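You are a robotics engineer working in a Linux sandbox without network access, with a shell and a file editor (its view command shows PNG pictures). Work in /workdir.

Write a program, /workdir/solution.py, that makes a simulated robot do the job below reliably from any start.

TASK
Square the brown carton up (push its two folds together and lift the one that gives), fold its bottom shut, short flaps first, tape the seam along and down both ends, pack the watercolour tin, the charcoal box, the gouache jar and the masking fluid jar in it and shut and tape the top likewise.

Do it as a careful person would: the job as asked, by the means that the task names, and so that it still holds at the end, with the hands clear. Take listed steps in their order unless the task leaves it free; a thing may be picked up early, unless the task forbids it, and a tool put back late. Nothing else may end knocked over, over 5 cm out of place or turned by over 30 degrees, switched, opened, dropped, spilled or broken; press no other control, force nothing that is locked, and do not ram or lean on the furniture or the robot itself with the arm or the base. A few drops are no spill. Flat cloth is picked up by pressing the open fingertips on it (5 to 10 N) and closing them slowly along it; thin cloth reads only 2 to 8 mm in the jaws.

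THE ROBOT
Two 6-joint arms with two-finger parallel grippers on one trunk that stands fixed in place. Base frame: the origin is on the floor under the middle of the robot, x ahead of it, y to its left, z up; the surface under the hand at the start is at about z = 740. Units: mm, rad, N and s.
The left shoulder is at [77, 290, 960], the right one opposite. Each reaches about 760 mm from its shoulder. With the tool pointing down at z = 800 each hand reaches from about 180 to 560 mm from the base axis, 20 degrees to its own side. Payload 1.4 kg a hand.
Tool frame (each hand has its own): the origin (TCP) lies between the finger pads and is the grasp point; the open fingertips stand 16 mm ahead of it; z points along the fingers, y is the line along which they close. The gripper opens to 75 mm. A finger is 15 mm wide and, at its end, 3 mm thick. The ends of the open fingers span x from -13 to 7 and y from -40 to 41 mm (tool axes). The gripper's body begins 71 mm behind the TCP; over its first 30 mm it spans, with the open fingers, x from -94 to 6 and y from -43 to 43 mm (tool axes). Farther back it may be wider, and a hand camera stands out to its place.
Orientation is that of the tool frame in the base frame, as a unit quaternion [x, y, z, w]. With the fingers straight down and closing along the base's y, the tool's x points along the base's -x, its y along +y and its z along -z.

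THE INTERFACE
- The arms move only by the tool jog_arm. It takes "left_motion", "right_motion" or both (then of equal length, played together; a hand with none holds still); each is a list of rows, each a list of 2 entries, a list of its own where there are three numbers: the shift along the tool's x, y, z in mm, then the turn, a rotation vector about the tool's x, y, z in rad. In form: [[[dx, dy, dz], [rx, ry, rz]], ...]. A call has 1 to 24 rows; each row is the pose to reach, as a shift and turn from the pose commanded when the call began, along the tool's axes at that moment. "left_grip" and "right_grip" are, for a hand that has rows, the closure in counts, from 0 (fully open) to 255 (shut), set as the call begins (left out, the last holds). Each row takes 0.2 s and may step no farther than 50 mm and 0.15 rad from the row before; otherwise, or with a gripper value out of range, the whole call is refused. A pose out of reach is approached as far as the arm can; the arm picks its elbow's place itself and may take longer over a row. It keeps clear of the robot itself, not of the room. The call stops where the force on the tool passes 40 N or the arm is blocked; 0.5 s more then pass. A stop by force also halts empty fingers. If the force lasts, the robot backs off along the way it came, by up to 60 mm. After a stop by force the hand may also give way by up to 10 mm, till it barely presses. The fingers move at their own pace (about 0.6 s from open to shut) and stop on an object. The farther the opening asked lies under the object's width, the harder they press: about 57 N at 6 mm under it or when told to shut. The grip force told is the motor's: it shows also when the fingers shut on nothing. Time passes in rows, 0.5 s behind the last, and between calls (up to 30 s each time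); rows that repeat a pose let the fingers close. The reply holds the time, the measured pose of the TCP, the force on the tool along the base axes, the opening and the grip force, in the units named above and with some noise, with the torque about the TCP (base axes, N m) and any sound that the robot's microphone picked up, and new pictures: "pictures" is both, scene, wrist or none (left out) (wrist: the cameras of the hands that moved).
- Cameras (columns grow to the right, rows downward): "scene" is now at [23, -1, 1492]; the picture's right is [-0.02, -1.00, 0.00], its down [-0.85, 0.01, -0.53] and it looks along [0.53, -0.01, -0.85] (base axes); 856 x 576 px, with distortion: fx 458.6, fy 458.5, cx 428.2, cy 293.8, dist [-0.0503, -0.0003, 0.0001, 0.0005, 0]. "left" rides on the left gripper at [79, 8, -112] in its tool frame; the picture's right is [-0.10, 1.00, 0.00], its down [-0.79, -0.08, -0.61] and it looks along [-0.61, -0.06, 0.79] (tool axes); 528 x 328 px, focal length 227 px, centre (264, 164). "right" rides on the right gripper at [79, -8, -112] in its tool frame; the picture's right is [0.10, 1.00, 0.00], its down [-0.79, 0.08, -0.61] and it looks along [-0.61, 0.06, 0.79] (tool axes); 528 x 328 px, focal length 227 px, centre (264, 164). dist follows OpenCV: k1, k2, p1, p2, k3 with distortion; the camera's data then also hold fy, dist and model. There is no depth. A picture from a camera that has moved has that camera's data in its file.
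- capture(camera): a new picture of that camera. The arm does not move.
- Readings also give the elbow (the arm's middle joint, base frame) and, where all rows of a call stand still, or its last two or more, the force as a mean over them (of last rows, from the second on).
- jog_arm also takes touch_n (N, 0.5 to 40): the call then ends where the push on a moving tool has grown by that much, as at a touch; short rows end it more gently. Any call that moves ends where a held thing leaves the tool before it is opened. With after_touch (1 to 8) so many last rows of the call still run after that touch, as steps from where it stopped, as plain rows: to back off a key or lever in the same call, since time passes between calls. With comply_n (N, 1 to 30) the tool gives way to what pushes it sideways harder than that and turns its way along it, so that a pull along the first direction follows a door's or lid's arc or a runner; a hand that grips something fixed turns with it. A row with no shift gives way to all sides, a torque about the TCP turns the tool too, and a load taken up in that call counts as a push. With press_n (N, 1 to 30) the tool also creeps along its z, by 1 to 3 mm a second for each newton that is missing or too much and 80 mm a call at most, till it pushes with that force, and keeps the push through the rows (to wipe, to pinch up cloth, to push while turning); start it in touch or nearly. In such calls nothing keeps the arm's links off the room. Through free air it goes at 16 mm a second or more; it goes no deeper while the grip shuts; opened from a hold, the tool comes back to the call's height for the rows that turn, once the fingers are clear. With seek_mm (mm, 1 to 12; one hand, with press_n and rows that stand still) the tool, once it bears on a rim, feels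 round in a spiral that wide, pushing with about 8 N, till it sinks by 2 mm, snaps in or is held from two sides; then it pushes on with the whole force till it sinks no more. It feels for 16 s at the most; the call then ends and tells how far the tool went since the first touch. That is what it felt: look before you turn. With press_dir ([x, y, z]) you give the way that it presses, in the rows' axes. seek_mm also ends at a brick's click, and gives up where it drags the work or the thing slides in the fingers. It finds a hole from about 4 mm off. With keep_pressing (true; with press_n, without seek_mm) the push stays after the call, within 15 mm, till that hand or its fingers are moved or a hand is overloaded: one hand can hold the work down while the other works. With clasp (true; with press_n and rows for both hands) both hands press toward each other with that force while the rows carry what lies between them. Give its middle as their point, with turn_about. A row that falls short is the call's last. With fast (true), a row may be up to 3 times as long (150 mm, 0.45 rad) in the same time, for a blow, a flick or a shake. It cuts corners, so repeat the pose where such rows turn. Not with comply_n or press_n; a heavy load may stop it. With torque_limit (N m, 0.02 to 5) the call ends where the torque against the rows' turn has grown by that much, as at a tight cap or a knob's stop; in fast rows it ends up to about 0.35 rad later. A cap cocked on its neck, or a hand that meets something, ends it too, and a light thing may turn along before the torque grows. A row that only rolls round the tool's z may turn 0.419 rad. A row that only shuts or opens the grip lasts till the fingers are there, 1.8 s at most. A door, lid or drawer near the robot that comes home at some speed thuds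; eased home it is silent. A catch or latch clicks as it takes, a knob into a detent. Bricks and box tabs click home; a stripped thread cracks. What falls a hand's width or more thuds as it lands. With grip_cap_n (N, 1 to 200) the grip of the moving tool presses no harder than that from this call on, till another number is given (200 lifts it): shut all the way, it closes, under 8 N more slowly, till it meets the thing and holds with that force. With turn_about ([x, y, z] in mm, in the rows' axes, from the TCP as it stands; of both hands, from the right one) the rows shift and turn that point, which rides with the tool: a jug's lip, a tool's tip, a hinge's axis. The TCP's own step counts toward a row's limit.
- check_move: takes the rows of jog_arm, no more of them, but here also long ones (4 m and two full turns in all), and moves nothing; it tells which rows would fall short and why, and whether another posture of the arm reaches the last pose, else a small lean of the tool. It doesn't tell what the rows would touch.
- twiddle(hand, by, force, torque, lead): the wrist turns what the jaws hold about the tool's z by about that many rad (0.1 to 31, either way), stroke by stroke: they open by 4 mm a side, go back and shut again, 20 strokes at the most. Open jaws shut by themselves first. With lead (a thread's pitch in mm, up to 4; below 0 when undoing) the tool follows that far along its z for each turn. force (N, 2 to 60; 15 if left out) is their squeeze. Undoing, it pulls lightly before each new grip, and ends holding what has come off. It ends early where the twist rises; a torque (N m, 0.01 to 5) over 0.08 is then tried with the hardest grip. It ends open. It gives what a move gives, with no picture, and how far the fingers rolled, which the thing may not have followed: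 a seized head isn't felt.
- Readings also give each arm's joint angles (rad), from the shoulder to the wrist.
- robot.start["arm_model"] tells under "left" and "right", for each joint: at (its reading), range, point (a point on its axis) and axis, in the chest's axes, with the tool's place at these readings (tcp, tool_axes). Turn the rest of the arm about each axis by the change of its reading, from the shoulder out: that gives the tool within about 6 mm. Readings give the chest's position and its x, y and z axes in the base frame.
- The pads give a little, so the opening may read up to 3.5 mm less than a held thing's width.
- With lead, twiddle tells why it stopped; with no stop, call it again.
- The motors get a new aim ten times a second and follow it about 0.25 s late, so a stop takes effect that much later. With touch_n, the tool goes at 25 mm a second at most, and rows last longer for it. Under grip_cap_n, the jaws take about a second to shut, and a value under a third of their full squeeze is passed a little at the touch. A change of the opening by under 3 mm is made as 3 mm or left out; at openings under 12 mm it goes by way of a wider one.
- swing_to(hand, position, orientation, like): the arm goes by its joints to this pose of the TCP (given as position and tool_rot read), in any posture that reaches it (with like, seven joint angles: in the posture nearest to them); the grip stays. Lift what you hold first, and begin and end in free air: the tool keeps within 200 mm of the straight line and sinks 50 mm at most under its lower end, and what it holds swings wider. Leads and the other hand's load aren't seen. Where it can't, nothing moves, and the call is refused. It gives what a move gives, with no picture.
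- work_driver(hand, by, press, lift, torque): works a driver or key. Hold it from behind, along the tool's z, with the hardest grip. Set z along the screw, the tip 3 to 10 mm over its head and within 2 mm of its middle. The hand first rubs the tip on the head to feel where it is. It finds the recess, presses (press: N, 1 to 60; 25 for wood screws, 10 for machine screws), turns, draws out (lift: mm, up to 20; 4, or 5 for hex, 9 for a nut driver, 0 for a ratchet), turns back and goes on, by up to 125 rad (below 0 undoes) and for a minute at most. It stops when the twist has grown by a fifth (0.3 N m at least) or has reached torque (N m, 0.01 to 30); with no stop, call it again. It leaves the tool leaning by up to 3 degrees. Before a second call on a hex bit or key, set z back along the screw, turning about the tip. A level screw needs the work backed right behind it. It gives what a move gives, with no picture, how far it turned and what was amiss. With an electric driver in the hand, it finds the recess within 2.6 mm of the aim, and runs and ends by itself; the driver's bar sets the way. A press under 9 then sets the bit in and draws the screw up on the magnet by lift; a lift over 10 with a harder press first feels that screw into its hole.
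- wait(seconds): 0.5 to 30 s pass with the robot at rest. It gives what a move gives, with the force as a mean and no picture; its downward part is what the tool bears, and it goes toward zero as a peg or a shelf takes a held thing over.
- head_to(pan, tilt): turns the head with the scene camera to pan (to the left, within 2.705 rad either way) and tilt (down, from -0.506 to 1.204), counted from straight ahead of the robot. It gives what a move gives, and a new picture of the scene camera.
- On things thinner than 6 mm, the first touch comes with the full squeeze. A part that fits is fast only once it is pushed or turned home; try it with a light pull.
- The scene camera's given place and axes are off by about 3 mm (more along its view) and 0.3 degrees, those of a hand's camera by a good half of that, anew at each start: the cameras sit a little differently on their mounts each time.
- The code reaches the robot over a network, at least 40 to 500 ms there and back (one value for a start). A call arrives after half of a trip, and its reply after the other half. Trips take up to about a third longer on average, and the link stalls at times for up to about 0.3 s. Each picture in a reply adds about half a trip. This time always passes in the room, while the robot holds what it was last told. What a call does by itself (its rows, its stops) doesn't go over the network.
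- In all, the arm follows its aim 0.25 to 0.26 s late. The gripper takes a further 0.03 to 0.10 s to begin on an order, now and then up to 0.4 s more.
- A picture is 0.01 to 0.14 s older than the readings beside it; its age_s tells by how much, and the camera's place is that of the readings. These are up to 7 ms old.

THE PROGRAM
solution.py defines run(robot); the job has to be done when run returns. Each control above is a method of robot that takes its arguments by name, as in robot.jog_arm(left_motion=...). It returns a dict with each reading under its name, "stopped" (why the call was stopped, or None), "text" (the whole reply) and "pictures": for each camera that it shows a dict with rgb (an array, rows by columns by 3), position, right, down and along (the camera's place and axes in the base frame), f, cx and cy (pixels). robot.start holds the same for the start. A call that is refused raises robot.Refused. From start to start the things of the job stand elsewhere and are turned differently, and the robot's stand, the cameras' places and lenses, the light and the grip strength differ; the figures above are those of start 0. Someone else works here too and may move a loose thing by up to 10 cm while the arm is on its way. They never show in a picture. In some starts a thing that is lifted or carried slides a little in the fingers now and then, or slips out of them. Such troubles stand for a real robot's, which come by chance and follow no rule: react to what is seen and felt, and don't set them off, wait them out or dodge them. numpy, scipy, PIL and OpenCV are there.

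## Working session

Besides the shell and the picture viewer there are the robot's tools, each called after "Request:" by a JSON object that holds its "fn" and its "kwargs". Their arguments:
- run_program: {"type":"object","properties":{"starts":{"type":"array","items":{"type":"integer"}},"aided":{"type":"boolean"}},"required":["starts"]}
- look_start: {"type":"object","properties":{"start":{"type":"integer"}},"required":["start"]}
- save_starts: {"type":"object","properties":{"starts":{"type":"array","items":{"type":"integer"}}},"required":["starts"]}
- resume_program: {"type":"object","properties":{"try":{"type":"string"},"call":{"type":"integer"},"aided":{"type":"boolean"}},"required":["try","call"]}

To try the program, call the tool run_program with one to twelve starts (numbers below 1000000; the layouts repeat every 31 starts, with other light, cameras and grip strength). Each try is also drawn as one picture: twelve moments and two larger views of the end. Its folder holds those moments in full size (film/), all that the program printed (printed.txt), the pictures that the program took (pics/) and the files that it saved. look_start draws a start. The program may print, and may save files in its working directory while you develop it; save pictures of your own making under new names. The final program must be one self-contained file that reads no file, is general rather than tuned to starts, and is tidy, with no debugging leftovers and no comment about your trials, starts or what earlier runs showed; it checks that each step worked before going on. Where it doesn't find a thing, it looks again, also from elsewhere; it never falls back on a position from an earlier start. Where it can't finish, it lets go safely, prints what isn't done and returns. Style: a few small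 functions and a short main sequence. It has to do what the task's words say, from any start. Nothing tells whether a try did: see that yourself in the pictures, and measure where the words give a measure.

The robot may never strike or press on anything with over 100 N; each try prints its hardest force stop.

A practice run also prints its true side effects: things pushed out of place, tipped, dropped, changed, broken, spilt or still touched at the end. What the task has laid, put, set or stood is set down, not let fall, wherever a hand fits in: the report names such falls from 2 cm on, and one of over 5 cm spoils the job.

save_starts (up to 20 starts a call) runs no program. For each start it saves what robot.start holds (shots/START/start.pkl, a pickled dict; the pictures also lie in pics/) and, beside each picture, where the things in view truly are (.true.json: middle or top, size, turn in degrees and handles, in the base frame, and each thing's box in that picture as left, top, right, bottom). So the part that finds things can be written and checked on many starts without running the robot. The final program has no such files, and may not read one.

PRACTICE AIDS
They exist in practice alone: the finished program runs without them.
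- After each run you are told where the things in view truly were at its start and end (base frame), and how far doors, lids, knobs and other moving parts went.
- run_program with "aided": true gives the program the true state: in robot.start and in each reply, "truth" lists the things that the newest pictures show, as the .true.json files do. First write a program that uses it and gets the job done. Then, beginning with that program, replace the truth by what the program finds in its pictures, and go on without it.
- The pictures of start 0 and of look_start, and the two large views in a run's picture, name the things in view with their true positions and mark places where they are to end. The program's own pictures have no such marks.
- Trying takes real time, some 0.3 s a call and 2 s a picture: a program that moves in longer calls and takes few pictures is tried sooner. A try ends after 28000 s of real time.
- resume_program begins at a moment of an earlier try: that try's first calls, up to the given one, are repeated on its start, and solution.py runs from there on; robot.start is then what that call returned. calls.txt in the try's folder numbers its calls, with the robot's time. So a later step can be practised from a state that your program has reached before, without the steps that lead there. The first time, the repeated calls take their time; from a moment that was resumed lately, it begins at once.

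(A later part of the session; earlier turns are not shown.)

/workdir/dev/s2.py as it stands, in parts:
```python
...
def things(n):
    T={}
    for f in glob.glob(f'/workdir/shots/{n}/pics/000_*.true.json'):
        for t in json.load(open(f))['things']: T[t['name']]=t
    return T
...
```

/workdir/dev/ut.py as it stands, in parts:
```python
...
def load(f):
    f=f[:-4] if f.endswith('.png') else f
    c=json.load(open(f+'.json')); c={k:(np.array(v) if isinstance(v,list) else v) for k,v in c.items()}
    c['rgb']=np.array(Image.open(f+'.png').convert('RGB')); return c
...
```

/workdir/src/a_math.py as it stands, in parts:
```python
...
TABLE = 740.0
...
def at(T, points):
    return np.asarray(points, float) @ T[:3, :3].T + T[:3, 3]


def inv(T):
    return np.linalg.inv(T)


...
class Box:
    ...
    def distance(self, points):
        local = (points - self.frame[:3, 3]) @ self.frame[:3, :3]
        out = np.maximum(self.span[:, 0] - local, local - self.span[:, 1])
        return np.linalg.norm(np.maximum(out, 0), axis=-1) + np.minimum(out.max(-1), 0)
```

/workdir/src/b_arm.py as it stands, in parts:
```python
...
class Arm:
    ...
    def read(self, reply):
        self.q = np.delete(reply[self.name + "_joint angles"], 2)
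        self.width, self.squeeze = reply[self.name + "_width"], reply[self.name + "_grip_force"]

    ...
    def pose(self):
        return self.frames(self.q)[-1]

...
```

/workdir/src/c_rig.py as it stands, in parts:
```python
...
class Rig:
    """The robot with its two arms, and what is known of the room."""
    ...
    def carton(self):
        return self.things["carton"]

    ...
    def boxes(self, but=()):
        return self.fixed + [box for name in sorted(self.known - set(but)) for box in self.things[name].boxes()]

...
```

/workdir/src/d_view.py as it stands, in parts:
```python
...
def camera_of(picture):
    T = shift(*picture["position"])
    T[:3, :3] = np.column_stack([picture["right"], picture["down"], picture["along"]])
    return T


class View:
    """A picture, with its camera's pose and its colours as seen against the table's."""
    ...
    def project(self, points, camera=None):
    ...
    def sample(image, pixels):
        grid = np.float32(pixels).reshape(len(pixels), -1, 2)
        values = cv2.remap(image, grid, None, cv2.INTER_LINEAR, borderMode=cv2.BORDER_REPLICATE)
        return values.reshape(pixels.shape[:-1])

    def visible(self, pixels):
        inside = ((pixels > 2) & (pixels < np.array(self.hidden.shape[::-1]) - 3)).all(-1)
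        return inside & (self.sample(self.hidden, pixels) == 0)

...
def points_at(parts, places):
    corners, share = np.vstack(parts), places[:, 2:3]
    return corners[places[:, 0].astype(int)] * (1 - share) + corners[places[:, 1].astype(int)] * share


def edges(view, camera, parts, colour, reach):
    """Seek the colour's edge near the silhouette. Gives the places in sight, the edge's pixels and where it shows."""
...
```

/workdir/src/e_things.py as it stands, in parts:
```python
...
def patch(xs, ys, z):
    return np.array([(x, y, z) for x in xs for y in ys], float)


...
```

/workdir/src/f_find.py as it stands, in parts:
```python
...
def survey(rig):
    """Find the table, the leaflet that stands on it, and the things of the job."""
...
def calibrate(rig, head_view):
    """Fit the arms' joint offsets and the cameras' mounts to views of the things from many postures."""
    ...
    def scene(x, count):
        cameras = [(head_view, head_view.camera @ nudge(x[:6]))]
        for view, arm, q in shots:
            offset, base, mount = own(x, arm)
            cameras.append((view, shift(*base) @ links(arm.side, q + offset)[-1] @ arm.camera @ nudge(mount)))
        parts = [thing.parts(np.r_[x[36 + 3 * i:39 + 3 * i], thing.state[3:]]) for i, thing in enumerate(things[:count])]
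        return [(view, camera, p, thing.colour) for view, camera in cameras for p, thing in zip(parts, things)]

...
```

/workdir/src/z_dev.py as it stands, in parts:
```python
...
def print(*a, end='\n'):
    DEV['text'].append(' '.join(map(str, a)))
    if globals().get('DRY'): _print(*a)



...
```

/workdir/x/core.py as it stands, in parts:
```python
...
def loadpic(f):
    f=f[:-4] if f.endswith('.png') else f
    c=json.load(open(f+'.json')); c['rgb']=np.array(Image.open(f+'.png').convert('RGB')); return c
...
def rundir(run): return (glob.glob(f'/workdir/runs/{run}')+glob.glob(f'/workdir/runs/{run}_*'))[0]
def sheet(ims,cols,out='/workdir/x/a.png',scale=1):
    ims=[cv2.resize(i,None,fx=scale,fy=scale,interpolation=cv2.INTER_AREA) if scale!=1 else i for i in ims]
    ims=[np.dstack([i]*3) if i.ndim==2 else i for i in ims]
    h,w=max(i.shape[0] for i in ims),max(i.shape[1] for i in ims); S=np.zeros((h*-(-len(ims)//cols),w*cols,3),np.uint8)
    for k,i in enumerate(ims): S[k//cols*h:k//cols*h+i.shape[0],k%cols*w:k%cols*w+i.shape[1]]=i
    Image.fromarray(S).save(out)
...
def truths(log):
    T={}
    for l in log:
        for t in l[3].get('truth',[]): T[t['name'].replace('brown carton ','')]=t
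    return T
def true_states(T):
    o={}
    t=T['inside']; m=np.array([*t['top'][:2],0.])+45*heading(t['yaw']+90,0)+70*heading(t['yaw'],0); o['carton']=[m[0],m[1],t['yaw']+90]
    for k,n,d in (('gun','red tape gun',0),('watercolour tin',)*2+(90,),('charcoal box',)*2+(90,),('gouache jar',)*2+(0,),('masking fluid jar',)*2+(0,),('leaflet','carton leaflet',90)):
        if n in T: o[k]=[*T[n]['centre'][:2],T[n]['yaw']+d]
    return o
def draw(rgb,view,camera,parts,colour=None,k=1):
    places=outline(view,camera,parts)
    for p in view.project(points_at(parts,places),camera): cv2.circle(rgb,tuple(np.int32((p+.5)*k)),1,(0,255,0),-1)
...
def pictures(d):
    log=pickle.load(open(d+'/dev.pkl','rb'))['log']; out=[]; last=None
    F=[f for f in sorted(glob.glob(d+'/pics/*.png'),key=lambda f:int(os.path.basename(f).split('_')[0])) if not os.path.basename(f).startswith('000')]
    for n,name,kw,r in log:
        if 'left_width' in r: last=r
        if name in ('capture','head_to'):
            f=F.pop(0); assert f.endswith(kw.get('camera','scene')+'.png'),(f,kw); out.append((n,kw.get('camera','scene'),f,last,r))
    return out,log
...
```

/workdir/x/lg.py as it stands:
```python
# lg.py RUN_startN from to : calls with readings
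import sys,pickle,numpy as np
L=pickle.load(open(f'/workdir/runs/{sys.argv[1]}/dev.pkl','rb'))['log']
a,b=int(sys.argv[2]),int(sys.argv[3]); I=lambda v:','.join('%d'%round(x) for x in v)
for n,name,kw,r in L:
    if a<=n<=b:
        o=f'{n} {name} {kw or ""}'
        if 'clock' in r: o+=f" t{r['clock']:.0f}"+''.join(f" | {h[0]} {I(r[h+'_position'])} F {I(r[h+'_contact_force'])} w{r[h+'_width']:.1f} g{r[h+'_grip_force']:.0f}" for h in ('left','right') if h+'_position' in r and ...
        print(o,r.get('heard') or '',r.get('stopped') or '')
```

```bash
cd /workdir; awk '/^STEP 1/{p=1} /Trouble/{if(p){print;exit}} p' runs/076_start14/log.txt | grep -vE "square [0-9]+ #[0-9]+ \||carry" | cut -c1-170 | tail -32; echo; awk '/^STEP 11/{p=1} p' runs/076_start3/log.txt | grep -vE "judge|roll|carry|longs" | cut -c1-170 | head -32
```

```text
  square 110 #91 lw:109 [372.0, -70.0, 815.0] -94.0 tilt 1
  square 120 #92 lw:119 [372.0, -70.0, 815.0] -94.0 tilt 1
  square 150 #94 lw:135 [375.0, -60.0, 813.0] -94.0 tilt 0
   judge 0.00 416,-73,-3,2,0,0,0,0,0
   judge 0.94 419,-55,-4,84,0,0,0,0,0
   judge 0.93 419,-55,-4,83,0,0,0,0,0
   judge 0.63 492,-73,-94,14,0,0,0,0,0
   judge 0.00 416,-73,-3,22,0,0,0,0,0
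  carton [418.8 -55.2  -3.9  84.    0.    0.    0.    0.    0. ]
  true #97 lw:84 [375.0, -47.0, 813.0] -94.0 tilt 0
SNAP 2 97 t=173
STEP 2 tip_over 1
   judge 0.00 419,-55,-4,88,0,0,0,0,1
   judge 0.96 419,-55,-4,84,0,0,0,0,0
   judge 0.97 417,-88,6,78,0,0,0,0,1
   judge 0.00 410,-88,0,88,0,0,0,0,0
  carton [416.6 -88.5   5.8  78.    0.    0.    0.    0.    1. ]
  true #119 lw:78 [416.0, -74.0, 906.0] -85.0 tilt 90
SNAP 3 119 t=206
STEP 3 fold_short_flaps
   judge 0.96 416,-88,6,78,0,0,0,0,1
   judge 0.78 417,-89,6,78,0,-25,0,0,1
   judge 0.75 417,-93,5,75,0,92,0,0,1
   judge 0.77 416,-89,6,77,-25,0,0,0,1
   judge 0.00 417,-88,6,78,-25,-25,0,0,1
   judge 0.63 417,-98,4,72,-25,92,0,0,1
   judge 0.88 416,-83,5,82,92,0,0,0,1
   judge 0.72 416,-82,5,82,92,-25,0,0,1
   judge 0.75 416,-83,5,82,92,92,0,0,1
  shorts 0 #138 b_f:-6 f_f:-5 l_f:5 r_f:5 [430.0, 18.0, 906.0] -49.0 tilt 90
  shorts 0 #138 | l p 426,2,921 off 11,7,50 deg -3,-3,1 F -5,9,17 w 0 | r p 460,-155,909 off 28,14,38 deg 6,-8,0 F -3,-3,16 w 0
Trouble: the short flaps don't go down.

STEP 11 pack watercolour tin
  mouth 0 #382 | l p 222,565,1000 off -2,-5,-3 deg -1,0,0 F 1,2,0 w 74 | r p 408,-183,869 off 2,2,-1 deg 0,0,0 F 0,1,-2 w 50
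  slot 0 #384 b_f:89 f_f:90 l_f:89 ltf:-58 lw:87 r_f:89 rtf:-55 [418.0, -180.0, 748.0] -163.0 tilt 90
  slot 0 #384 | l p 222,564,1000 off -2,-5,-3 deg -1,0,0 F 0,1,0 w 74 | r p 415,-212,773 off 0,-1,-1 deg 0,0,0 F 0,0,-1 w 50
  packed 0.8717948717948718 #387 | l p 222,564,1001 off -2,-5,-2 deg -1,0,0 F 1,2,0 w 74 | r p 359,-200,944 off 1,0,-1 deg 0,0,0 F 1,-1,0 w 60
  carton [ 416.  -183.1  -71.7   92.4  -57.   -57.     0.     0.     3. ]
  true #387 b_f:89 f_f:90 l_f:89 ltf:-58 lw:87 r_f:89 rtf:-55 [418.0, -180.0, 748.0] -163.0 tilt 90
SNAP 12 387 t=658
STEP 12 pack charcoal box
  mouth 0 #417 | l p 225,571,1005 off 1,1,1 deg 1,0,0 F 0,0,-2 w 75 | r p 408,-187,870 off 2,-1,0 deg 0,0,0 F -2,0,-1 w 31
  slot 0 #419 b_f:89 f_f:90 l_f:89 ltf:-58 lw:87 r_f:89 rtf:-55 [418.0, -180.0, 748.0] -163.0 tilt 90
  slot 0 #419 | l p 224,571,1005 off 0,1,2 deg 1,0,0 F 1,1,-1 w 75 | r p 397,-162,772 off -1,-3,-2 deg 0,0,0 F 0,0,0 w 31
  packed 1.0 #422 | l p 224,571,1005 off 0,1,2 deg 1,0,0 F 0,0,0 w 75 | r p 357,-201,943 off -1,-1,-2 deg 0,0,0 F 1,1,0 w 45
  carton [ 415.9 -183.   -72.6   92.4  -57.   -57.     0.     0.     3. ]
  true #422 b_f:89 f_f:90 l_f:89 ltf:-58 lw:87 r_f:89 rtf:-55 [418.0, -180.0, 748.0] -163.0 tilt 90
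SNAP 13 422 t=721
STEP 13 pack gouache jar
  mouth 0 #450 | l p 223,570,1002 off -1,1,-1 deg 0,0,0 F 1,1,0 w 75 | r p 419,-189,891 off 2,0,2 deg 0,0,0 F -2,-1,-1 w 44
  slot 0 #452 b_f:89 f_f:90 l_f:89 ltf:-58 lw:87 r_f:89 rtf:-55 [418.0, -180.0, 748.0] -163.0 tilt 90
  slot 0 #452 | l p 223,570,1002 off -1,1,-1 deg 0,0,0 F 0,1,0 w 75 | r p 422,-205,810 off 0,0,-2 deg 0,0,0 F -1,2,1 w 44
  packed 0.95 #455 | l p 223,570,1001 off -1,1,-2 deg 0,0,0 F 1,1,1 w 75 | r p 369,-201,962 off 0,0,-1 deg 0,0,0 F 3,0,0 w 54
  carton [ 415.3 -183.1  -71.8   92.4  -57.   -57.     0.     0.     3. ]
  true #455 b_f:89 f_f:90 l_f:89 ltf:-58 lw:87 r_f:89 rtf:-55 [418.0, -180.0, 748.0] -163.0 tilt 90
SNAP 14 455 t=777
STEP 14 pack masking fluid jar
  mouth 0 #469 | l p 223,570,1001 off -1,0,-2 deg 0,0,0 F 0,1,0 w 75 | r p 411,-173,886 off -1,0,-2 deg 0,0,0 F 2,0,0 w 39
  slot 0 #471 b_f:89 f_f:90 l_f:89 ltf:-58 lw:87 r_f:89 rtf:-55 [418.0, -180.0, 748.0] -163.0 tilt 90
  slot 0 #471 | l p 222,569,1001 off -2,0,-2 deg 0,0,0 F 2,0,1 w 75 | r p 407,-159,814 off -1,-1,-1 deg 0,0,0 F 1,0,0 w 39
  packed 0.95 #474 | l p 222,569,1001 off -2,0,-2 deg 0,0,0 F 1,1,0 w 75 | r p 367,-192,961 off 0,1,-1 deg 0,0,0 F 3,1,1 w 50
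  carton [ 415.7 -182.3  -72.5   92.4  -57.   -57.     0.     0.     3. ]
  true #474 b_f:89 f_f:90 l_f:89 ltf:-58 lw:87 r_f:89 rtf:-55 [418.0, -180.0, 748.0] -163.0 tilt 90
SNAP 15 474 t=804
```

View /workdir/runs/076_start14/film.png

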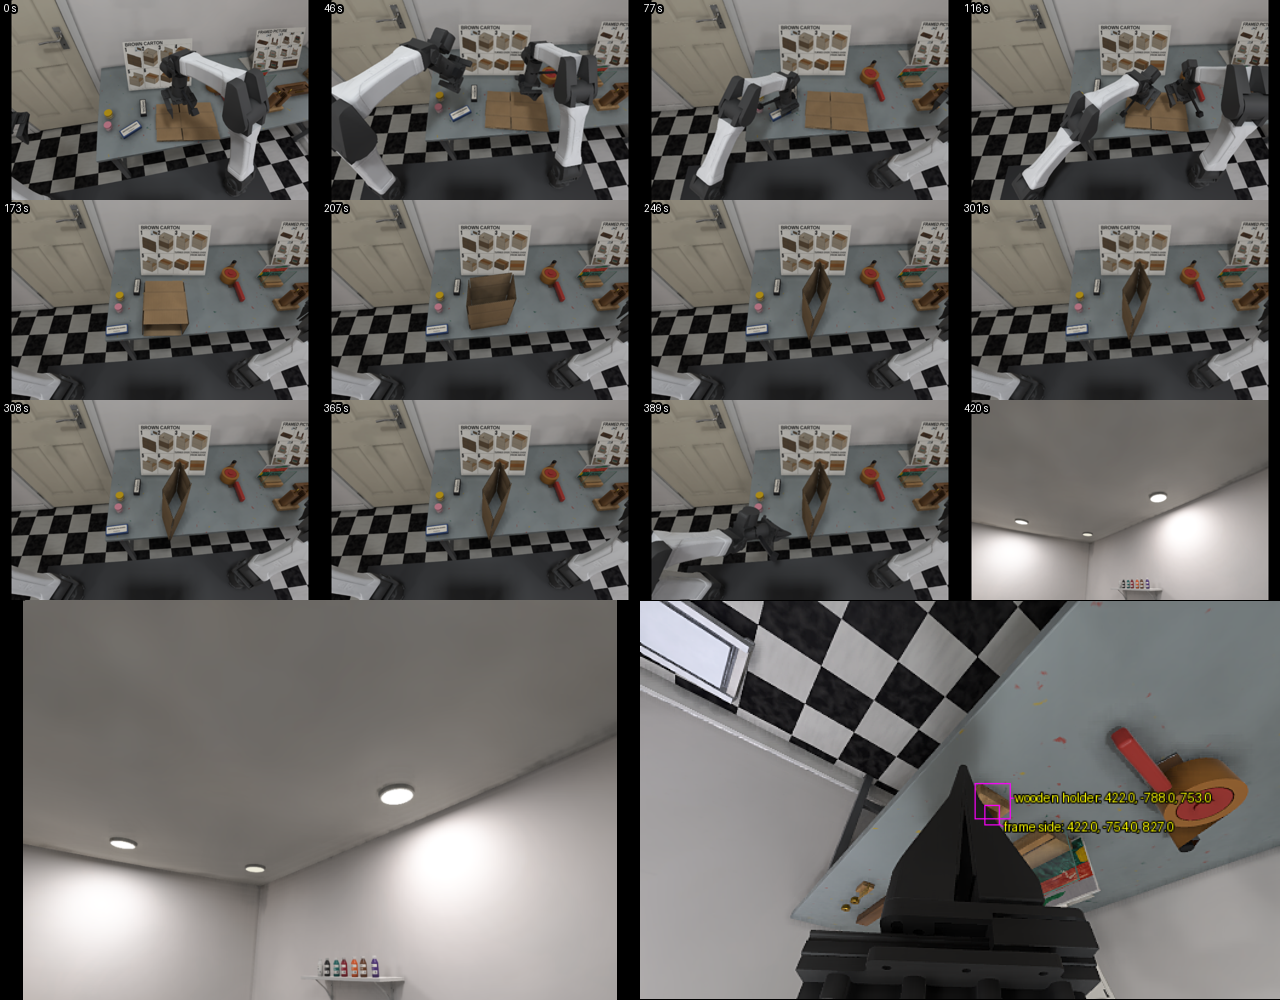

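```bash
cd /workdir; for r in runs/07[346]_start*; do echo -n "$(basename $r): "; awk '/^STEP 3/{exit} /true #/{l=$0} END{printf "%s", l}' $r/log.txt | cut -c1-70; done 2>/dev/null | sed 's/  true//' | awk '{print $1,$3,$4,$5,$7}' | paste - - - ; cat > x/t16.py <<'E'
import pickle,glob,numpy as np
for d in sorted(glob.glob('/workdir/runs/07[46]_start*')):
    L=pickle.load(open(d+'/dev.pkl','rb'))['log']; o=[]; prev={}
    for n,name,kw,r in L:
        for h in ('left','right'):
            if h+'_width' in r:
                on=r[h+'_grip_force']>15 and 25<r[h+'_width']<38
                if on and not prev.get(h): o.append('%s#%d w%.1f g%.0f'%(h[0],n,r[h+'_width'],r[h+'_grip_force']))
                prev[h]=on
    print(d[14:],' | '.join(o))
E
python3 x/t16.py; python3 x/lg.py 076_start14 130 139
```

```text
073_start1: b_f:51 f_f:50 l_f:94 r_f:92	074_start0: lw:90 [409.0, -100.0, -91.0	074_start11: lw:79 [424.0, -94.0, -84.0
074_start12: lw:86 [442.0, -121.0, -88.0	074_start19: lw:89 [409.0, -38.0, -90.0	074_start22: lw:89 [410.0, -123.0, -90.0
074_start27: lw:87 [405.0, -36.0, -88.0	074_start3: lw:93 [409.0, -127.0, -95.0	074_start8: lw:88 [418.0, -120.0, -90.0
076_start1: lw:90 [411.0, -81.0, -91.0	076_start11: lw:86 [448.0, -102.0, -88.0	076_start12: lw:89 [410.0, -124.0, -91.0
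076_start14: lw:78 [416.0, -74.0, -85.0	076_start19: lw:89 [407.0, -36.0, -91.0	076_start22: lw:87 [410.0, -120.0, -89.0
076_start25: lw:93 [405.0, -127.0, -94.0	076_start27: #118 lw:90 [408.0, 906.0]	076_start8: lw:91 [414.0, -122.0, -92.0
074_start0 l#46 w33.7 g54 | l#455 w33.3 g55 | r#470 w32.6 g57
074_start11 l#44 w33.2 g51 | l#536 w32.5 g54 | r#551 w32.6 g54 | l#631 w37.6 g54
074_start12 
074_start19 
074_start22 l#42 w32.4 g49
074_start27 
074_start3 
074_start8 l#44 w33.2 g48
076_start1 
076_start11 l#37 w33.2 g51
076_start12 
076_start14 l#53 w33.7 g48
076_start19 l#431 w32.2 g50 | r#446 w32.2 g50
076_start22 l#34 w32.4 g49 | l#79 w37.4 g54 | l#466 w31.9 g51 | r#490 w31.4 g54 | r#504 w31.4 g54
076_start25 l#51 w33.2 g56
076_start27 
076_start3 l#396 w31.3 g55 | r#411 w31.3 g55
076_start8 l#36 w32.3 g52 | l#460 w32.3 g52 | l#477 w32.3 g51 | l#492 w32.3 g52
130 jog_arm  t219 | l 403,0,957 F -2,6,0 w0.0 g38 | r 412,-172,973 F -1,-5,1 w0.0 g39  
131 jog_arm  t220 | l 408,-14,938 F -1,2,1 w0.0 g38 | r 414,-154,957 F 3,-2,1 w0.0 g39  
132 jog_arm  t222 | l 416,-17,923 F 0,4,4 w0.0 g39 | r 422,-150,942 F 3,-3,4 w0.0 g39  
133 jog_arm  t223 | l 421,-15,911 F 1,3,6 w0.0 g39 | r 432,-153,934 F 2,-2,1 w0.0 g39  
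134 jog_arm  t224 | l 424,-14,910 F -3,6,9 w0.0 g38 | r 436,-148,922 F 1,-4,11 w0.0 g39  
135 jog_arm  t225 | l 425,-10,911 F -5,8,12 w0.0 g39 | r 440,-152,915 F 0,-4,12 w0.0 g39  
136 jog_arm  t226 | l 427,-3,914 F -6,9,16 w0.0 g39 | r 450,-148,918 F -2,-3,14 w0.0 g40  
137 jog_arm  t227 | l 429,3,916 F -5,9,17 w0.0 g39 | r 456,-150,920 F -3,-3,16 w0.0 g39  
138 capture {'camera': 'scene'}  
139 jog_arm  t229 | l 430,4,920 F 0,2,3 w0.0 g38 | r 458,-150,925 F -2,-1,1 w0.0 g39  
```

```bash
cd /workdir; cat > x/t17.py <<'E'
import pickle,glob,numpy as np,sys
for run in sys.argv[1:]:
    D=pickle.load(open(f'/workdir/runs/{run}/dev.pkl','rb')); a,b=D['snaps']['2'][0],D['snaps']['3'][0]; o=[]
    for n,name,kw,r in D['log']:
        if a<n<=b and name=='jog_arm':
            T={t['name'].replace('brown carton ',''):t for t in r.get('truth',[])}
            w=next((T[k]['now'] if k!='back wall' else 180-T[k]['now'] for k in ('left wall','right wall','back wall') if k in T),np.nan)
            i=T.get('inside',{})
            o.append('%.0f/%.0f'%(w,i.get('yaw',np.nan)+90))
    print(run,' '.join(o))
E
python3 x/t17.py 076_start14 076_start11 074_start11 074_start12 076_start1 076_start25 076_start19; grep -A16 "^STEP 2" runs/076_start14/log.txt | grep carry | cut -c1-150;  grep -A16 "^STEP 2" runs/076_start11/log.txt | grep carry | cut -c1-150; python3 - <<'E'
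import pickle
for n,name,kw,r in pickle.load(open('/workdir/runs/076_start3/dev.pkl','rb'))['log']:
    h=r.get('heard')
    if h and set(h.replace(' ','').split(','))-{'rip'}: print(n,h)
E
```

```text
076_start14 85/-4 85/nan 85/nan 85/nan 85/nan 86/nan 80/2 80/3 81/3 84/1 87/0 88/0 79/5 78/5 78/5 78/5
076_start11 85/-2 85/nan 85/nan 86/nan 86/nan 86/nan 79/4 78/5 81/4 84/3 89/-1 91/-2 89/-2 86/2 86/2 nan/2
074_start11 85/-3 85/nan 85/nan 85/nan 88/nan 86/nan 77/3 78/4 80/4 84/2 85/2 87/1 81/4 80/6 80/6 nan/6
074_start12 85/-1 85/nan 85/nan 85/nan 85/nan 87/nan 84/2 82/3 83/2 84/2 88/0 92/-2 90/-2 86/2 86/2 86/2
076_start1 86/0 86/nan 86/nan 86/nan 89/nan 89/nan 87/3 85/4 85/3 86/2 88/2 90/-1 91/-1 90/-1 90/-1 nan/-1
076_start25 86/2 86/nan 86/nan 86/nan 87/nan 90/nan 89/2 89/1 90/0 92/-2 94/-3 99/-8 99/-8 94/-4 94/-4 94/-4
076_start19 86/-1 86/nan 86/nan 87/nan 88/nan 88/nan 88/0 88/0 88/1 89/0 89/0 89/0 90/-2 90/-1 90/-1 nan/-1
  carry 0 #108 | l p 420,61,867 off -1,-3,3 deg 0,0,-1 F 0,9,-3 w 11 | r p 410,-174,872 off 4,-1,8 deg 0,-2,0 F 0,-9,-2 w 11
  carry 0 #109 | l p 422,55,894 off -3,-4,-1 deg 0,-1,-1 F -1,8,-4 w 11 | r p 423,-180,911 off 12,-1,15 deg 0,-5,0 F -1,-7,-2 w 11
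  carry 0 #110 | l p 419,50,908 off -10,-3,-9 deg 0,2,-1 F -2,9,-2 w 11 | r p 425,-185,920 off 7,0,3 deg 0,-2,0 F -2,-7,1 w 11
  carry 0 #111 | l p 429,45,923 off -4,-3,-5 deg 0,0,-1 F -3,9,-1 w 11 | r p 435,-190,931 off 10,-1,3 deg 0,-3,0 F 0,-7,-1 w 11
  carry 0 #112 | l p 436,40,922 off -2,-2,-6 deg 1,0,-1 F -4,9,-1 w 11 | r p 439,-196,928 off 7,0,1 deg 0,-2,0 F -1,-7,0 w 11
  carry 0 #113 | l p 439,36,912 off -2,-1,-4 deg 1,0,0 F -4,10,-1 w 11 | r p 440,-200,916 off 1,1,0 deg 0,0,0 F -3,-7,-1 w 11
  carry 0 #114 | l p 451,31,898 off 5,-1,3 deg 0,-2,0 F -4,9,0 w 11 | r p 452,-205,897 off 6,1,2 deg 0,-2,0 F -2,-8,1 w 11
  carry 0 #115 | l p 443,29,868 off -2,-2,6 deg -2,1,0 F -1,9,1 w 11 | r p 447,-206,861 off 1,0,-1 deg 1,0,-1 F 0,-9,0 w 11
  carry 0 #108 | l p 413,60,865 off 0,-2,0 deg 0,-1,0 F 1,9,-3 w 11 | r p 413,-175,872 off 4,1,7 deg 1,-2,0 F 0,-10,-2 w 11
  carry 0 #109 | l p 415,53,890 off -4,-2,-6 deg 1,0,0 F -1,8,-4 w 11 | r p 427,-182,913 off 12,2,17 deg 1,-5,0 F 1,-8,0 w 11
  carry 0 #110 | l p 411,47,902 off -13,0,-15 deg 2,2,-1 F -2,8,-4 w 11 | r p 428,-187,927 off 7,4,10 deg 1,-3,0 F -2,-8,1 w 12
  carry 0 #111 | l p 421,39,918 off -8,0,-10 deg 2,0,0 F -4,9,-2 w 11 | r p 438,-196,934 off 11,2,6 deg 1,-3,0 F -2,-8,0 w 11
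  carry 0 #112 | l p 431,32,919 off -4,0,-8 deg 2,0,0 F -2,8,-1 w 11 | r p 442,-204,930 off 9,3,2 deg 1,-2,0 F -2,-8,-1 w 11
  carry 0 #113 | l p 444,25,909 off 3,1,-7 deg 2,-2,0 F -3,10,-1 w 11 | r p 444,-211,915 off 5,3,-1 deg 1,-1,0 F -3,-7,-1 w 11
  carry 0 #114 | l p 453,18,898 off 7,1,4 deg 0,-3,0 F -4,10,2 w 11 | r p 451,-218,899 off 5,4,4 deg 2,-2,-1 F -3,-9,0 w 11
  carry 0 #115 | l p 459,14,890 off 13,-2,28 deg -4,-3,1 F 2,12,7 w 12 | r p 449,-220,874 off 3,1,11 deg 2,-1,-1 F 0,-11,4 w 11
241 snap
396 crack
598 snap, rip
621 rip, snap, rip
622 snap, rip
624 snap
```

```bash
cd /workdir; cat > x/t18.py <<'E'
# t18.py RUN from to name : truth of a thing and hand per call
import pickle,sys
run,a,b,name=sys.argv[1],int(sys.argv[2]),int(sys.argv[3]),sys.argv[4]; I=lambda v:','.join('%d'%round(x) for x in v); last=None
for n,k,kw,r in pickle.load(open(f'/workdir/runs/{run}/dev.pkl','rb'))['log']:
    if a<=n<=b and k!='capture':
        t=next((t for t in r.get('truth',[]) if name in t['name']),None)
        h=sys.argv[5]
        print(n,k[:5],kw.get(h+'_grip',''),I(r[h+'_position']),'F',I(r[h+'_contact_force']),'w%.0f'%r[h+'_width'],'|',(I(t['centre']),t['yaw'],t.get('tilt')) if t else '',r.get('heard') or '',(r.get('stopped') or '')[:50])
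E
grep -E "^SNAP 11" runs/076_start8/log.txt; python3 x/t18.py 076_start8 392 465 tin left
```

```text
SNAP 11 398 t=744
392 jog_a  220,580,1003 F 0,1,1 w50 | ('653,100,751', -86.0, 0)  
393 jog_a  220,580,1003 F 2,1,-1 w50 | ('653,100,751', -86.0, 0)  
394 jog_a  220,580,1003 F 1,1,1 w50 | ('653,100,751', -86.0, 0)  
395 jog_a  220,580,1003 F 1,2,-1 w50 | ('653,100,751', -86.0, 0)  
396 jog_a  220,579,1003 F 1,2,0 w50 | ('653,100,751', -86.0, 0)  
397 jog_a  220,579,1003 F 1,1,1 w50 | ('653,100,751', -86.0, 0)  
400 jog_a 0 654,100,830 F -4,1,0 w75 | ('653,100,751', -86.0, 0)  
403 jog_a  666,100,800 F -4,1,1 w75 | ('653,100,751', -86.0, 0)  
404 jog_a  665,112,792 F 2,-1,0 w75 | ('653,100,751', -86.0, 0)  
405 jog_a  678,108,774 F -3,1,1 w75 | ('653,100,751', -86.0, 0)  
406 jog_a 255 678,108,774 F 0,0,2 w51 | ('653,101,751', -85.0, 0)  
407 jog_a  661,113,795 F 4,-2,-2 w51 | ('637,107,770', -86.0, 1)  
408 jog_a  509,18,826 F -1,1,0 w0 | ('596,38,765', -157.0, 90)  stopped in row 5 (left hand): the held thing left 
409 jog_a  509,18,826 F -1,0,0 w0 | ('596,38,765', -157.0, 90)  
410 jog_a  509,18,826 F -1,0,0 w0 | ('596,38,765', -157.0, 90)  
411 swing  509,18,826 F -1,0,0 w0 | ('596,38,765', -157.0, 90)  
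412 jog_a  479,13,942 F 0,1,-1 w0 | ('596,38,765', -157.0, 90)  
413 swing  479,13,943 F 2,-1,0 w0 | ('596,38,765', -157.0, 90)  
414 jog_a  220,583,1004 F 0,2,0 w0 | ('596,38,765', -157.0, 90)  
417 jog_a 0 483,10,826 F -4,3,0 w75 | ('596,38,765', -157.0, 90)  
421 jog_a  219,582,1005 F 2,3,0 w75 | ('596,38,765', -157.0, 90)  
423 jog_a  420,45,866 F -1,1,1 w75 | ('596,38,765', -157.0, 90)  
425 jog_a  388,128,843 F 2,-1,0 w75 | ('596,38,765', -157.0, 90)  
426 jog_a  404,166,902 F 1,-1,-1 w75 | ('596,38,765', -157.0, 90)  
428 jog_a  406,450,923 F -1,-1,0 w75 | ('596,38,765', -157.0, 90)  
429 jog_a  222,583,1004 F 0,-2,0 w75 | ('596,38,765', -157.0, 90)  
430 jog_a  222,583,1004 F -1,-1,-1 w75 | ('596,38,765', -157.0, 90)  
431 jog_a  222,583,1004 F 0,-1,-1 w75 | ('596,38,765', -157.0, 90)  
433 jog_a  222,584,1004 F 0,-1,-1 w75 | ('596,38,765', -157.0, 90)  
434 jog_a  222,584,1004 F 0,-1,-1 w75 | ('596,38,765', -157.0, 90)  
436 jog_a 0 505,112,826 F -4,1,0 w75 | ('596,38,765', -157.0, 90)  
440 jog_a  220,582,1005 F 1,3,1 w75 | ('596,38,765', -157.0, 90)  
442 jog_a  431,89,852 F 1,0,1 w75 | ('596,38,765', -157.0, 90)  
444 jog_a  428,150,877 F 1,0,0 w75 | ('596,38,765', -157.0, 90)  
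445 jog_a  389,191,854 F 0,0,1 w75 | ('596,38,765', -157.0, 90)  
447 jog_a  248,582,988 F 1,0,-1 w75 | ('596,38,765', -157.0, 90)  
448 jog_a  220,582,1004 F 1,0,-1 w75 | ('596,38,765', -157.0, 90)  
449 jog_a  221,582,1005 F 0,1,0 w75 | ('596,38,765', -157.0, 90)  
450 jog_a  220,582,1005 F 1,0,-1 w75 | ('596,38,765', -157.0, 90)  
451 jog_a  220,582,1005 F 1,1,-1 w75 | ('596,38,765', -157.0, 90)  
453 jog_a  221,582,1006 F 0,0,0 w75 | ('596,38,765', -157.0, 90)  
454 jog_a  221,582,1007 F 0,0,-1 w75 | ('596,38,765', -157.0, 90)  
456 jog_a  508,112,790 F -4,2,0 w75 | ('596,38,765', -157.0, 90)  
457 jog_a  508,112,793 F -4,2,1 w75 | ('596,38,765', -157.0, 90)  
458 jog_a  511,114,793 F -4,1,1 w75 | ('596,38,765', -157.0, 90)  
459 jog_a  506,116,756 F -2,0,0 w75 | ('596,38,765', -157.0, 90)  
460 jog_a 255 507,118,756 F 4,-2,5 w32 | ('596,38,765', -157.0, 90)  
461 jog_a 111 507,116,757 F 4,-1,2 w42 | ('596,38,765', -157.0, 90)  
462 jog_a  507,116,757 F 3,-2,1 w42 | ('596,38,765', -157.0, 90)  
463 swing  507,116,757 F 3,-1,1 w42 | ('596,38,765', -157.0, 90)  
464 jog_a  508,115,829 F -2,0,0 w42 | ('596,38,765', -157.0, 90)  
465 swing  508,115,829 F -2,1,1 w42 | ('596,38,765', -157.0, 90)  
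```

```bash
cd /workdir/x; cat > t19.py <<'E'
# replay get_ready offline on a run's pictures: t19.py RUN
import core,sys
from core import *
d=rundir(sys.argv[1]); P,log=pictures(d); n0=int(sys.argv[1].split('start')[1])
st=pickle.load(open(f'/workdir/shots/{n0%31}/start.pkl','rb'))
class Ro: start=st
rig=Rig(Ro()); P=list(P); used=[]
def look(arm=None):
    name=arm.name if arm else 'scene'
    while True:
        n,c,f,last,r=P.pop(0)
        if c==name and log[n-1][1]=='capture': break
    for a in rig.arms: a.read(last)
    pic=loadpic(f); cam=arm.pose@arm.camera if arm else camera_of(pic)@rig.head
    if arm and not hasattr(arm,'fx'): arm.fx=1; arm.camera=inv(arm.pose)@camera_of(pic); cam=arm.pose@arm.camera
    v=View(pic,cam,rig.arms,(arm or rig).tint); (arm or rig).tint=v.tint; used.append((v,pic)); return v
rig.look=look; rig.travel=lambda *a,**k:None; rig.call=lambda *a,**k:None
v=survey(rig); print(rig.front,rig.left_edge,{k[:4]:t.state[:3].round() for k,t in rig.things.items()}); print(true_states(truths(log[:20])))
of=core.fit; keep={}
def fit(scene,*a,**k):
    x,c=of(scene,*a,**k); keep['s']=scene(x); print(x[6:36].round(3) if 0 else '',c[::max(1,len(c)//13)]); return x,c
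core.fit=fit
try: calibrate(rig,v)
except Trouble as e: print(e)
ims=[]
for view,pic in used:
    im=pic['rgb'].copy()
    for w,cam,parts,col in keep['s']:
        if w is view: draw(im,view,cam,parts)
    ims.append(cv2.resize(im,(400,250)))
sheet(ims[:13],4)
E
rm -f a.png; python3 t19.py 076_start27 2>&1 | cut -c1-420
```

```text
298.0 348.0 {'cart': array([ 504., -102.,   -9.]), 'tape': array([ 522., -424.,   10.]), 'wate': array([402., 256., -38.]), 'char': array([662., 224.,  -9.]), 'goua': array([545., 237.,   0.]), 'mask': array([501., 326.,   0.])}
{'carton': [np.float64(500.49556277396505), np.float64(-97.17773476847003), -9.0], 'gun': [516.0, -416.0, 10.0], 'watercolour tin': [401.0, 261.0, 142.0], 'charcoal box': [662.0, 229.0, -9.0], 'gouache jar': [543.0, 241.0, -160.0], 'masking fluid jar': [499.0, 330.0, 160.0], 'leaflet': [816.0, -100.0, 0.0]}
 [(np.int64(178), 179), (np.int64(104), 153), (np.int64(134), 154), (np.int64(89), 135), (np.int64(129), 142), (np.int64(77), 125), (np.int64(131), 133), (np.int64(103), 147), (np.int64(152), 163), (np.int64(114), 155), (np.int64(124), 142), (np.int64(98), 125), (np.int64(108), 109)]
 [(np.int64(178), 179), (np.int64(99), 151), (np.int64(137), 151), (np.int64(93), 135), (np.int64(134), 142), (np.int64(72), 126), (np.int64(131), 134), (np.int64(94), 148), (np.int64(148), 163), (np.int64(115), 158), (np.int64(124), 142), (np.int64(83), 125), (np.int64(109), 110)]
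```

View /workdir/x/a.png

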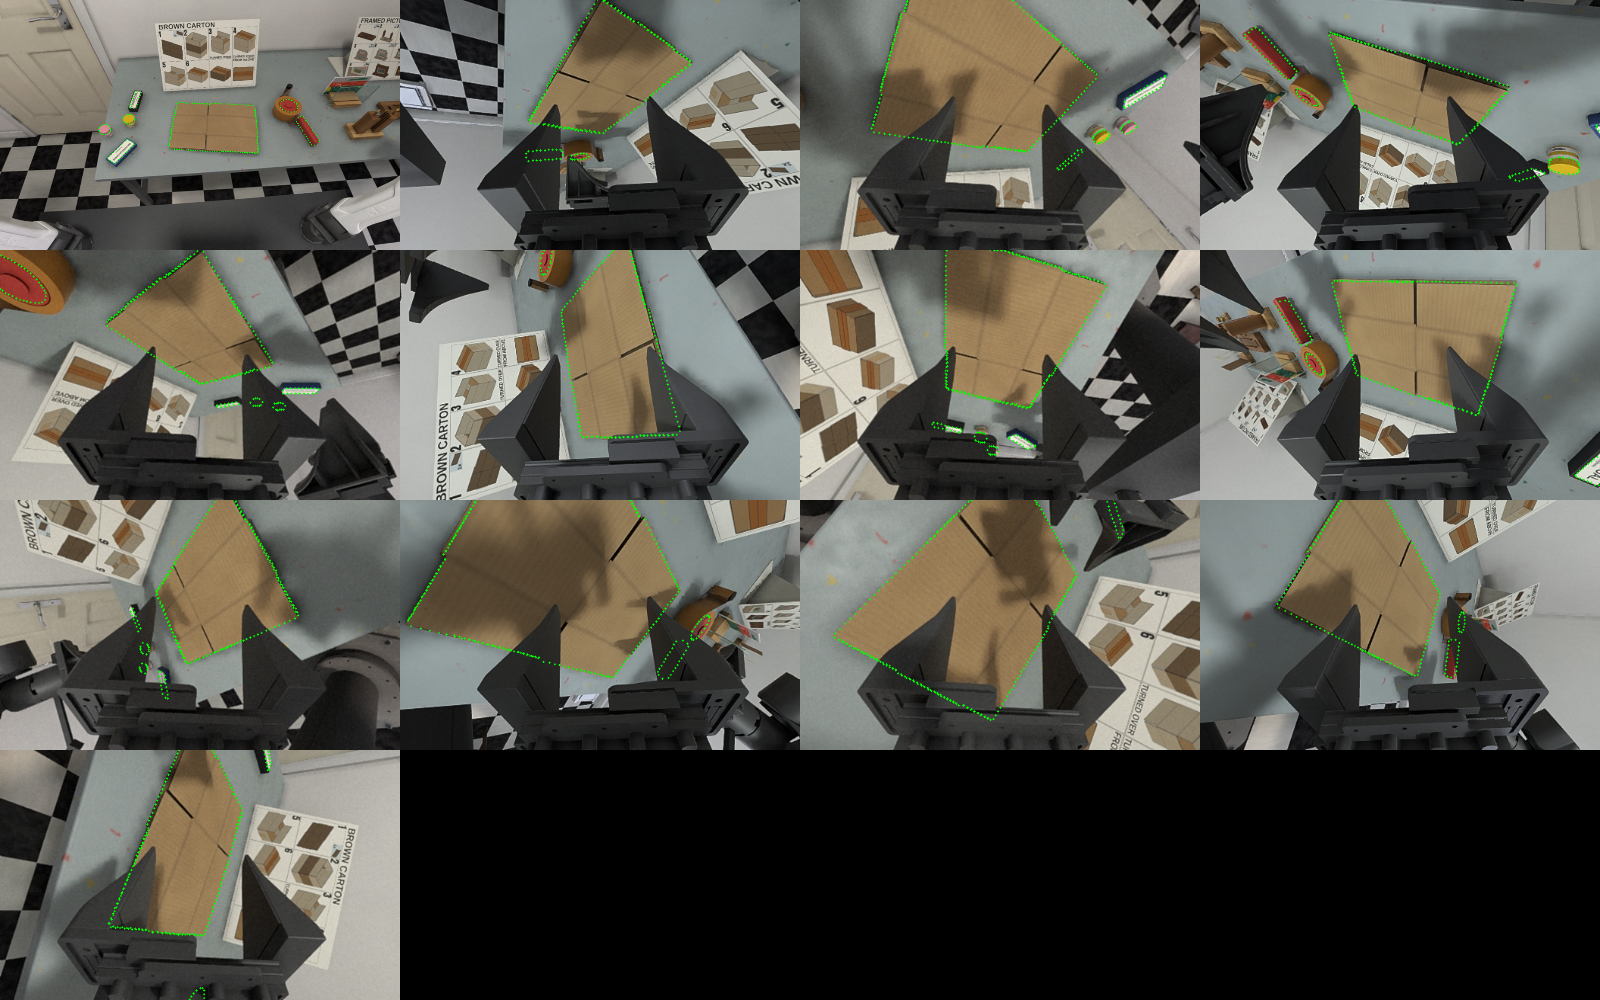

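```bash
cd /workdir/x; cat >> t19.py <<'E'
print('tints',np.round([rig.tint,rig.left.tint,rig.right.tint],2).tolist())
for w,cam,parts,col in keep['s'][::6]:
    pl,found,good=edges(w,cam,parts,col,3); miss=((w.project(points_at(parts,pl),cam)-found)*pl[:,3:]).sum(1)
    pts=np.stack([*np.mgrid[380:600:10,-600:120:10],np.full((22,72),TABLE)],-1); px=w.project(pts,cam); vis=w.visible(px)
    free=vis&(np.min([b.distance(pts) for t in rig.things.values() for b in t.boxes()],0)>25)
    print(len(pl),good.sum(),'rms %.2f'%np.sqrt((miss[good]**2).mean()),'free',free.sum(),'/',vis.sum(),'warm %.2f'%np.median(w.sample(w.colours['warm'],px)[free]),'card %.2f'%np.median(w.sample(w.colours['warm'],w.project(at(rig.carton.frame,patch(range(-100,100,20),range(-150,150,20),10)),cam))))
E
python3 t19.py 076_start27 2>&1 | tail -14
```

```text
tints [[-0.0, 0.029999999329447746], [0.10000000149011612, 0.03999999910593033], [0.009999999776482582, 0.03999999910593033]]
179 178 rms 0.55 free 458 / 1584 warm 0.00 card 0.57
151 99 rms 1.03 free 84 / 972 warm -0.13 card 0.39
151 151 rms 0.94 free 76 / 812 warm -0.01 card 0.53
135 100 rms 0.95 free 448 / 1468 warm -0.15 card 0.38
142 142 rms 0.92 free 77 / 938 warm -0.01 card 0.53
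125 76 rms 1.26 free 83 / 934 warm -0.15 card 0.38
134 131 rms 0.71 free 33 / 754 warm -0.03 card 0.53
147 97 rms 1.18 free 447 / 1462 warm -0.15 card 0.38
163 162 rms 0.91 free 134 / 930 warm -0.02 card 0.53
157 120 rms 0.69 free 99 / 842 warm 0.49 card 0.39
142 124 rms 0.53 free 46 / 676 warm -0.03 card 0.54
125 95 rms 1.01 free 135 / 923 warm -0.16 card 0.38
110 109 rms 0.70 free 45 / 768 warm -0.02 card 0.53
```

```bash
cd /workdir; awk '/Trouble: the long/{p=1} /Trouble: no tape/{if(p)exit} p' runs/076_start1/log.txt | grep -vE "carry|longs (8|18|30|55|80) " | cut -c1-150 | head -40; python3 x/t18.py 076_start1 148 157 "front bottom" left
```

```text
Trouble: the long flaps jam.
   judge 0.64 440,-99,-12,87,92,92,0,0,1
   judge 0.72 440,-99,-12,87,92,92,0,40,1
   judge 0.90 439,-99,-12,87,92,92,40,0,1
   judge 0.96 439,-99,-12,87,92,92,40,40,1
  longs 0 #164 b_f:45 f_f:20 l_f:92 lw:87 r_f:90 [438.0, -97.0, 906.0] -102.0 tilt 90
  longs 0 #164 | l p 368,-80,980 off 7,-1,3 deg -1,-1,1 F -2,2,-1 w 0 | r p 505,-112,975 off -5,4,-3 deg 0,2,1 F 3,1,1 w 0
  longs 42 #168 b_f:56 f_f:32 l_f:92 lw:87 r_f:90 [449.0, -99.0, 906.0] -103.0 tilt 90
  longs 42 #168 | l p 398,-81,963 off 3,-3,2 deg 0,-1,0 F -4,0,2 w 0 | r p 471,-116,957 off -5,2,-4 deg 0,1,0 F 3,-1,0 w 0
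  longs 68 #170 b_f:70 f_f:32 l_f:92 lw:87 r_f:90 [457.0, -102.0, 906.0] -104.0 tilt 90
  longs 68 #170 | l p 398,-80,945 off -9,-4,2 deg -1,2,-1 F -5,2,6 w 0 | r p 466,-119,946 off 2,1,3 deg 0,-1,0 F 4,1,5 w 0
  longs 92 #172 b_f:78 f_f:19 ftf:-3 l_f:92 lw:87 r_f:90 [464.0, -106.0, 906.0] -106.0 tilt 90
  longs 92 #172 | l p 394,-79,926 off -24,-5,0 deg 0,4,-3 F -6,3,8 w 0 | r p 465,-124,937 off 13,-3,11 deg 0,-3,-1 F 5,0,8 w 0
   judge 0.90 465,-109,-20,87,92,92,50,50,1
   judge 0.89 465,-109,-20,87,92,92,50,0,1
   judge 0.74 466,-109,-20,87,92,92,0,50,1
   judge 0.73 466,-109,-20,87,92,92,0,0,1
  carton [ 465.2 -109.1  -20.    86.9   92.    92.    50.    50.     1. ]
  true #177 b_f:45 f_f:17 l_f:91 lw:87 r_f:90 [465.0, -107.0, 906.0] -110.0 tilt 90
SNAP 5 177 t=332
STEP 5 tape_seam
   judge 0.90 465,-109,-20,87,92,92,50,50,1
   judge 0.87 465,-109,-20,87,92,92,50,90,1
   judge 0.90 465,-109,-20,87,92,92,90,50,1
   judge 0.87 465,-109,-20,87,92,92,90,90,1
  gun 0 #221 b_f:45 f_f:17 l_f:91 lw:87 r_f:90 [406.0, -81.0, 906.0] -34.0 tilt 90
  gun 0 #221 | l p 222,580,1010 off 1,2,4 deg 1,0,0 F 1,0,-1 w 75 | r p 428,-505,802 off 1,0,-1 deg 0,0,0 F 0,0,-6 w 22
  roll #237 -114,-48,10 -> -2,-115,-51 
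  roll #238 -114,-48,10 -> -1,-111,-50 
  roll #239 -114,-16,10 -> -2,-111,-19 
  roll #240 -114,-12,10 -> -2,-111,-17 
  roll #241 -114,-8,10 -> -2,-111,-14 
  roll #242 -114,-4,10 -> -2,-111,-10 Traceback (most recent call last):
  File "/workdir/x/t18.py", line 8, in <module>
    print(n,k[:5],kw.get(h+'_grip',''),I(r[h+'_position']),'F',I(r[h+'_contact_force']),'w%.0f'%r[h+'_width'],'|',(I(t['centre']),t['yaw'],t.get('tilt')) if t else '',r.get('heard') or '',(r.get('stopped') or '')[:50])
                                                                                                                                  ~^^^^^^^
KeyError: 'yaw'
```

```bash
cd /workdir; for s in 3 8 11 19 22; do echo "== $s"; grep -E "  roll|  tape |heard" runs/076_start$s/log.txt | sed -E 's/  roll #[0-9]+ [-0-9,]+ -> //; s/rip,? ?/r/g; s/  heard.*/H/' | tr '\n' '|' | sed 's/|H|/\n   /g; s/|  tape/\n tape/; s/ |/|/g' | fold -w 420; echo; done
```

```text
== 3
0,-115,-49 r|0,-111,-49|-1,-112,-20 r|-2,-113,-16|-1,-112,-13 r|-1,-112,-10|-1,-90,15 r|-1,-91,14|0,-15,14 rr|-1,52,13 rrrr|-1,81,10 rr|-3,96,10 r|3,119,-10|1,116,-10 r|-4,111,-52 r|-2,112,-11 r|-1,134,-17 
     tape 0.68 0.68 0.66 0.66 0.64 0.63 0.59 0.58 0.59 0.61 0.42 0.41 0.34 0.25|-2,-119,-50|0,-114,-49 r|0,-115,-21 snap, r|0,-115,-17|0,-114,-13 r|0,-115,-10|-1,-92,14 r|-1,-93,13|2,-16,13 rr|1,52,12 rrr|0,76,10 rr|-3,90,10|3,117,-13 r|1,114,-12|0,114,-54 rsnap, r|4,114,-12 snap, r|-2,130,-17 
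     tape 0.68 0.66 0.66 0.65 0.64 0.62 0.61 0.59 0.60 0.61 0.64 0.62 0.47 0.29|
== 8
-3,-119,-51|-3,-115,-50|-4,-115,-23 r|-3,-115,-20|-3,-115,-17|-4,-115,-8 r|0,-93,15 r|-1,-94,14|0,-16,13 rr|-2,50,13 rrr|-1,77,10 rr|-3,93,11 r|2,115,-8|-1,109,-8 r|-6,105,-48 r|-4,105,-9|-4,130,-16 
     tape 0.59 0.60 0.59 0.60 0.58 0.58 0.58 0.58 0.61 0.61 0.78 0.71 0.30 0.32|
== 11
-1,-119,-49|0,-115,-48 r|-1,-114,-19 r|-2,-113,-14|-2,-113,-12 r|-2,-97,14|-2,-97,12 r|0,-10,12 rrr|-1,54,13 rrr|0,80,11 r|1,98,10 r|2,113,-10|2,111,-10 r|0,111,-49 r|3,111,-8 r|-5,129,-14 
     tape 0.64 0.65 0.64 0.64 0.61 0.59 0.61 0.61 0.62 0.62 0.71 0.62 0.33 0.37|
== 19
-1,-122,-49|0,-118,-48|-1,-118,-22 r|-1,-119,-19|-1,-119,-15|-1,-118,-10 r|0,-100,16 r|0,-101,15|3,-15,15 rrr|1,50,15 rr|1,73,15 rr|-1,88,15 r|0,112,-8|-4,102,-8 r|-7,100,-46 r|-4,101,-7|-1,128,-12 
     tape 0.59 0.59 0.60 0.58 0.59 0.60 0.59 0.59 0.59 0.60 0.33 0.27 0.35 0.34|3,-124,-48|4,-119,-48 r|4,-120,-19 snap, r|4,-120,-16|3,-120,-12 r|-1,-103,15 r|-1,-103,13|2,-15,15 rrr|4,48,15 rrr|1,73,15 rr|-1,88,15 r|-1,110,-8|-2,107,-8 r|-2,108,-45 r|0,108,-8 r|-1,127,-9 
     tape 0.58 0.59 0.58 0.59 0.58 0.58 0.58 0.58 0.59 0.60 0.59 0.57 0.34 0.34|
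== 22
0,-119,-50|0,-115,-49 r|-1,-116,-21 r|-1,-116,-19|-1,-116,-16 r|-2,-116,-11|-3,-92,13 r|-3,-92,12|-2,-13,12 rrr|-2,54,12 rrr|-1,77,11 rr|-3,93,10 r|1,115,-10|-2,108,-11 r|-7,105,-51 r|-4,105,-11 r|-5,130,-16 
     tape 0.59 0.59 0.60 0.59 0.59 0.59 0.60 0.61 0.62 0.63 0.67 0.63 0.32 0.39|1,-121,-49|1,-117,-48 r|1,-117,-19 r|1,-118,-16 r|1,-118,-11|-2,-99,12 r|-2,-99,11|-1,-13,13 rrr|-1,52,13 rrr|-1,74,11 rr|-3,88,11 r|1,113,-11|0,111,-11 r|-3,110,-52 rsnap, r|1,110,-10 snap, r|-1,129,-13 
     tape 0.62 0.59 0.58 0.59 0.59 0.60 0.60 0.62 0.62 0.63 0.61 0.60 0.36 0.30|
```

```bash
cd /workdir/x; cat > t20.py <<'E'
from core import *
P,log=pictures(rundir('076_start8')); ims=[]
for n,c,f,last,r in P:
    if n in (402,419,438,457,458,439,418) or (c=='left' and 398<n<458): 
        im=loadpic(f)['rgb']; print(n,c,end='; ')
        ims.append(im if c!='scene' else cv2.resize(im[150:314,280:544],(528,328),interpolation=cv2.INTER_CUBIC))
sheet(ims[:9],3,scale=.9)
E
rm -f a.png; python3 t20.py
```

```text
401 left; 402 scene; 418 left; 419 scene; 424 left; 427 left; 437 left; 438 scene; 439 scene; 443 left; 446 left; 
```

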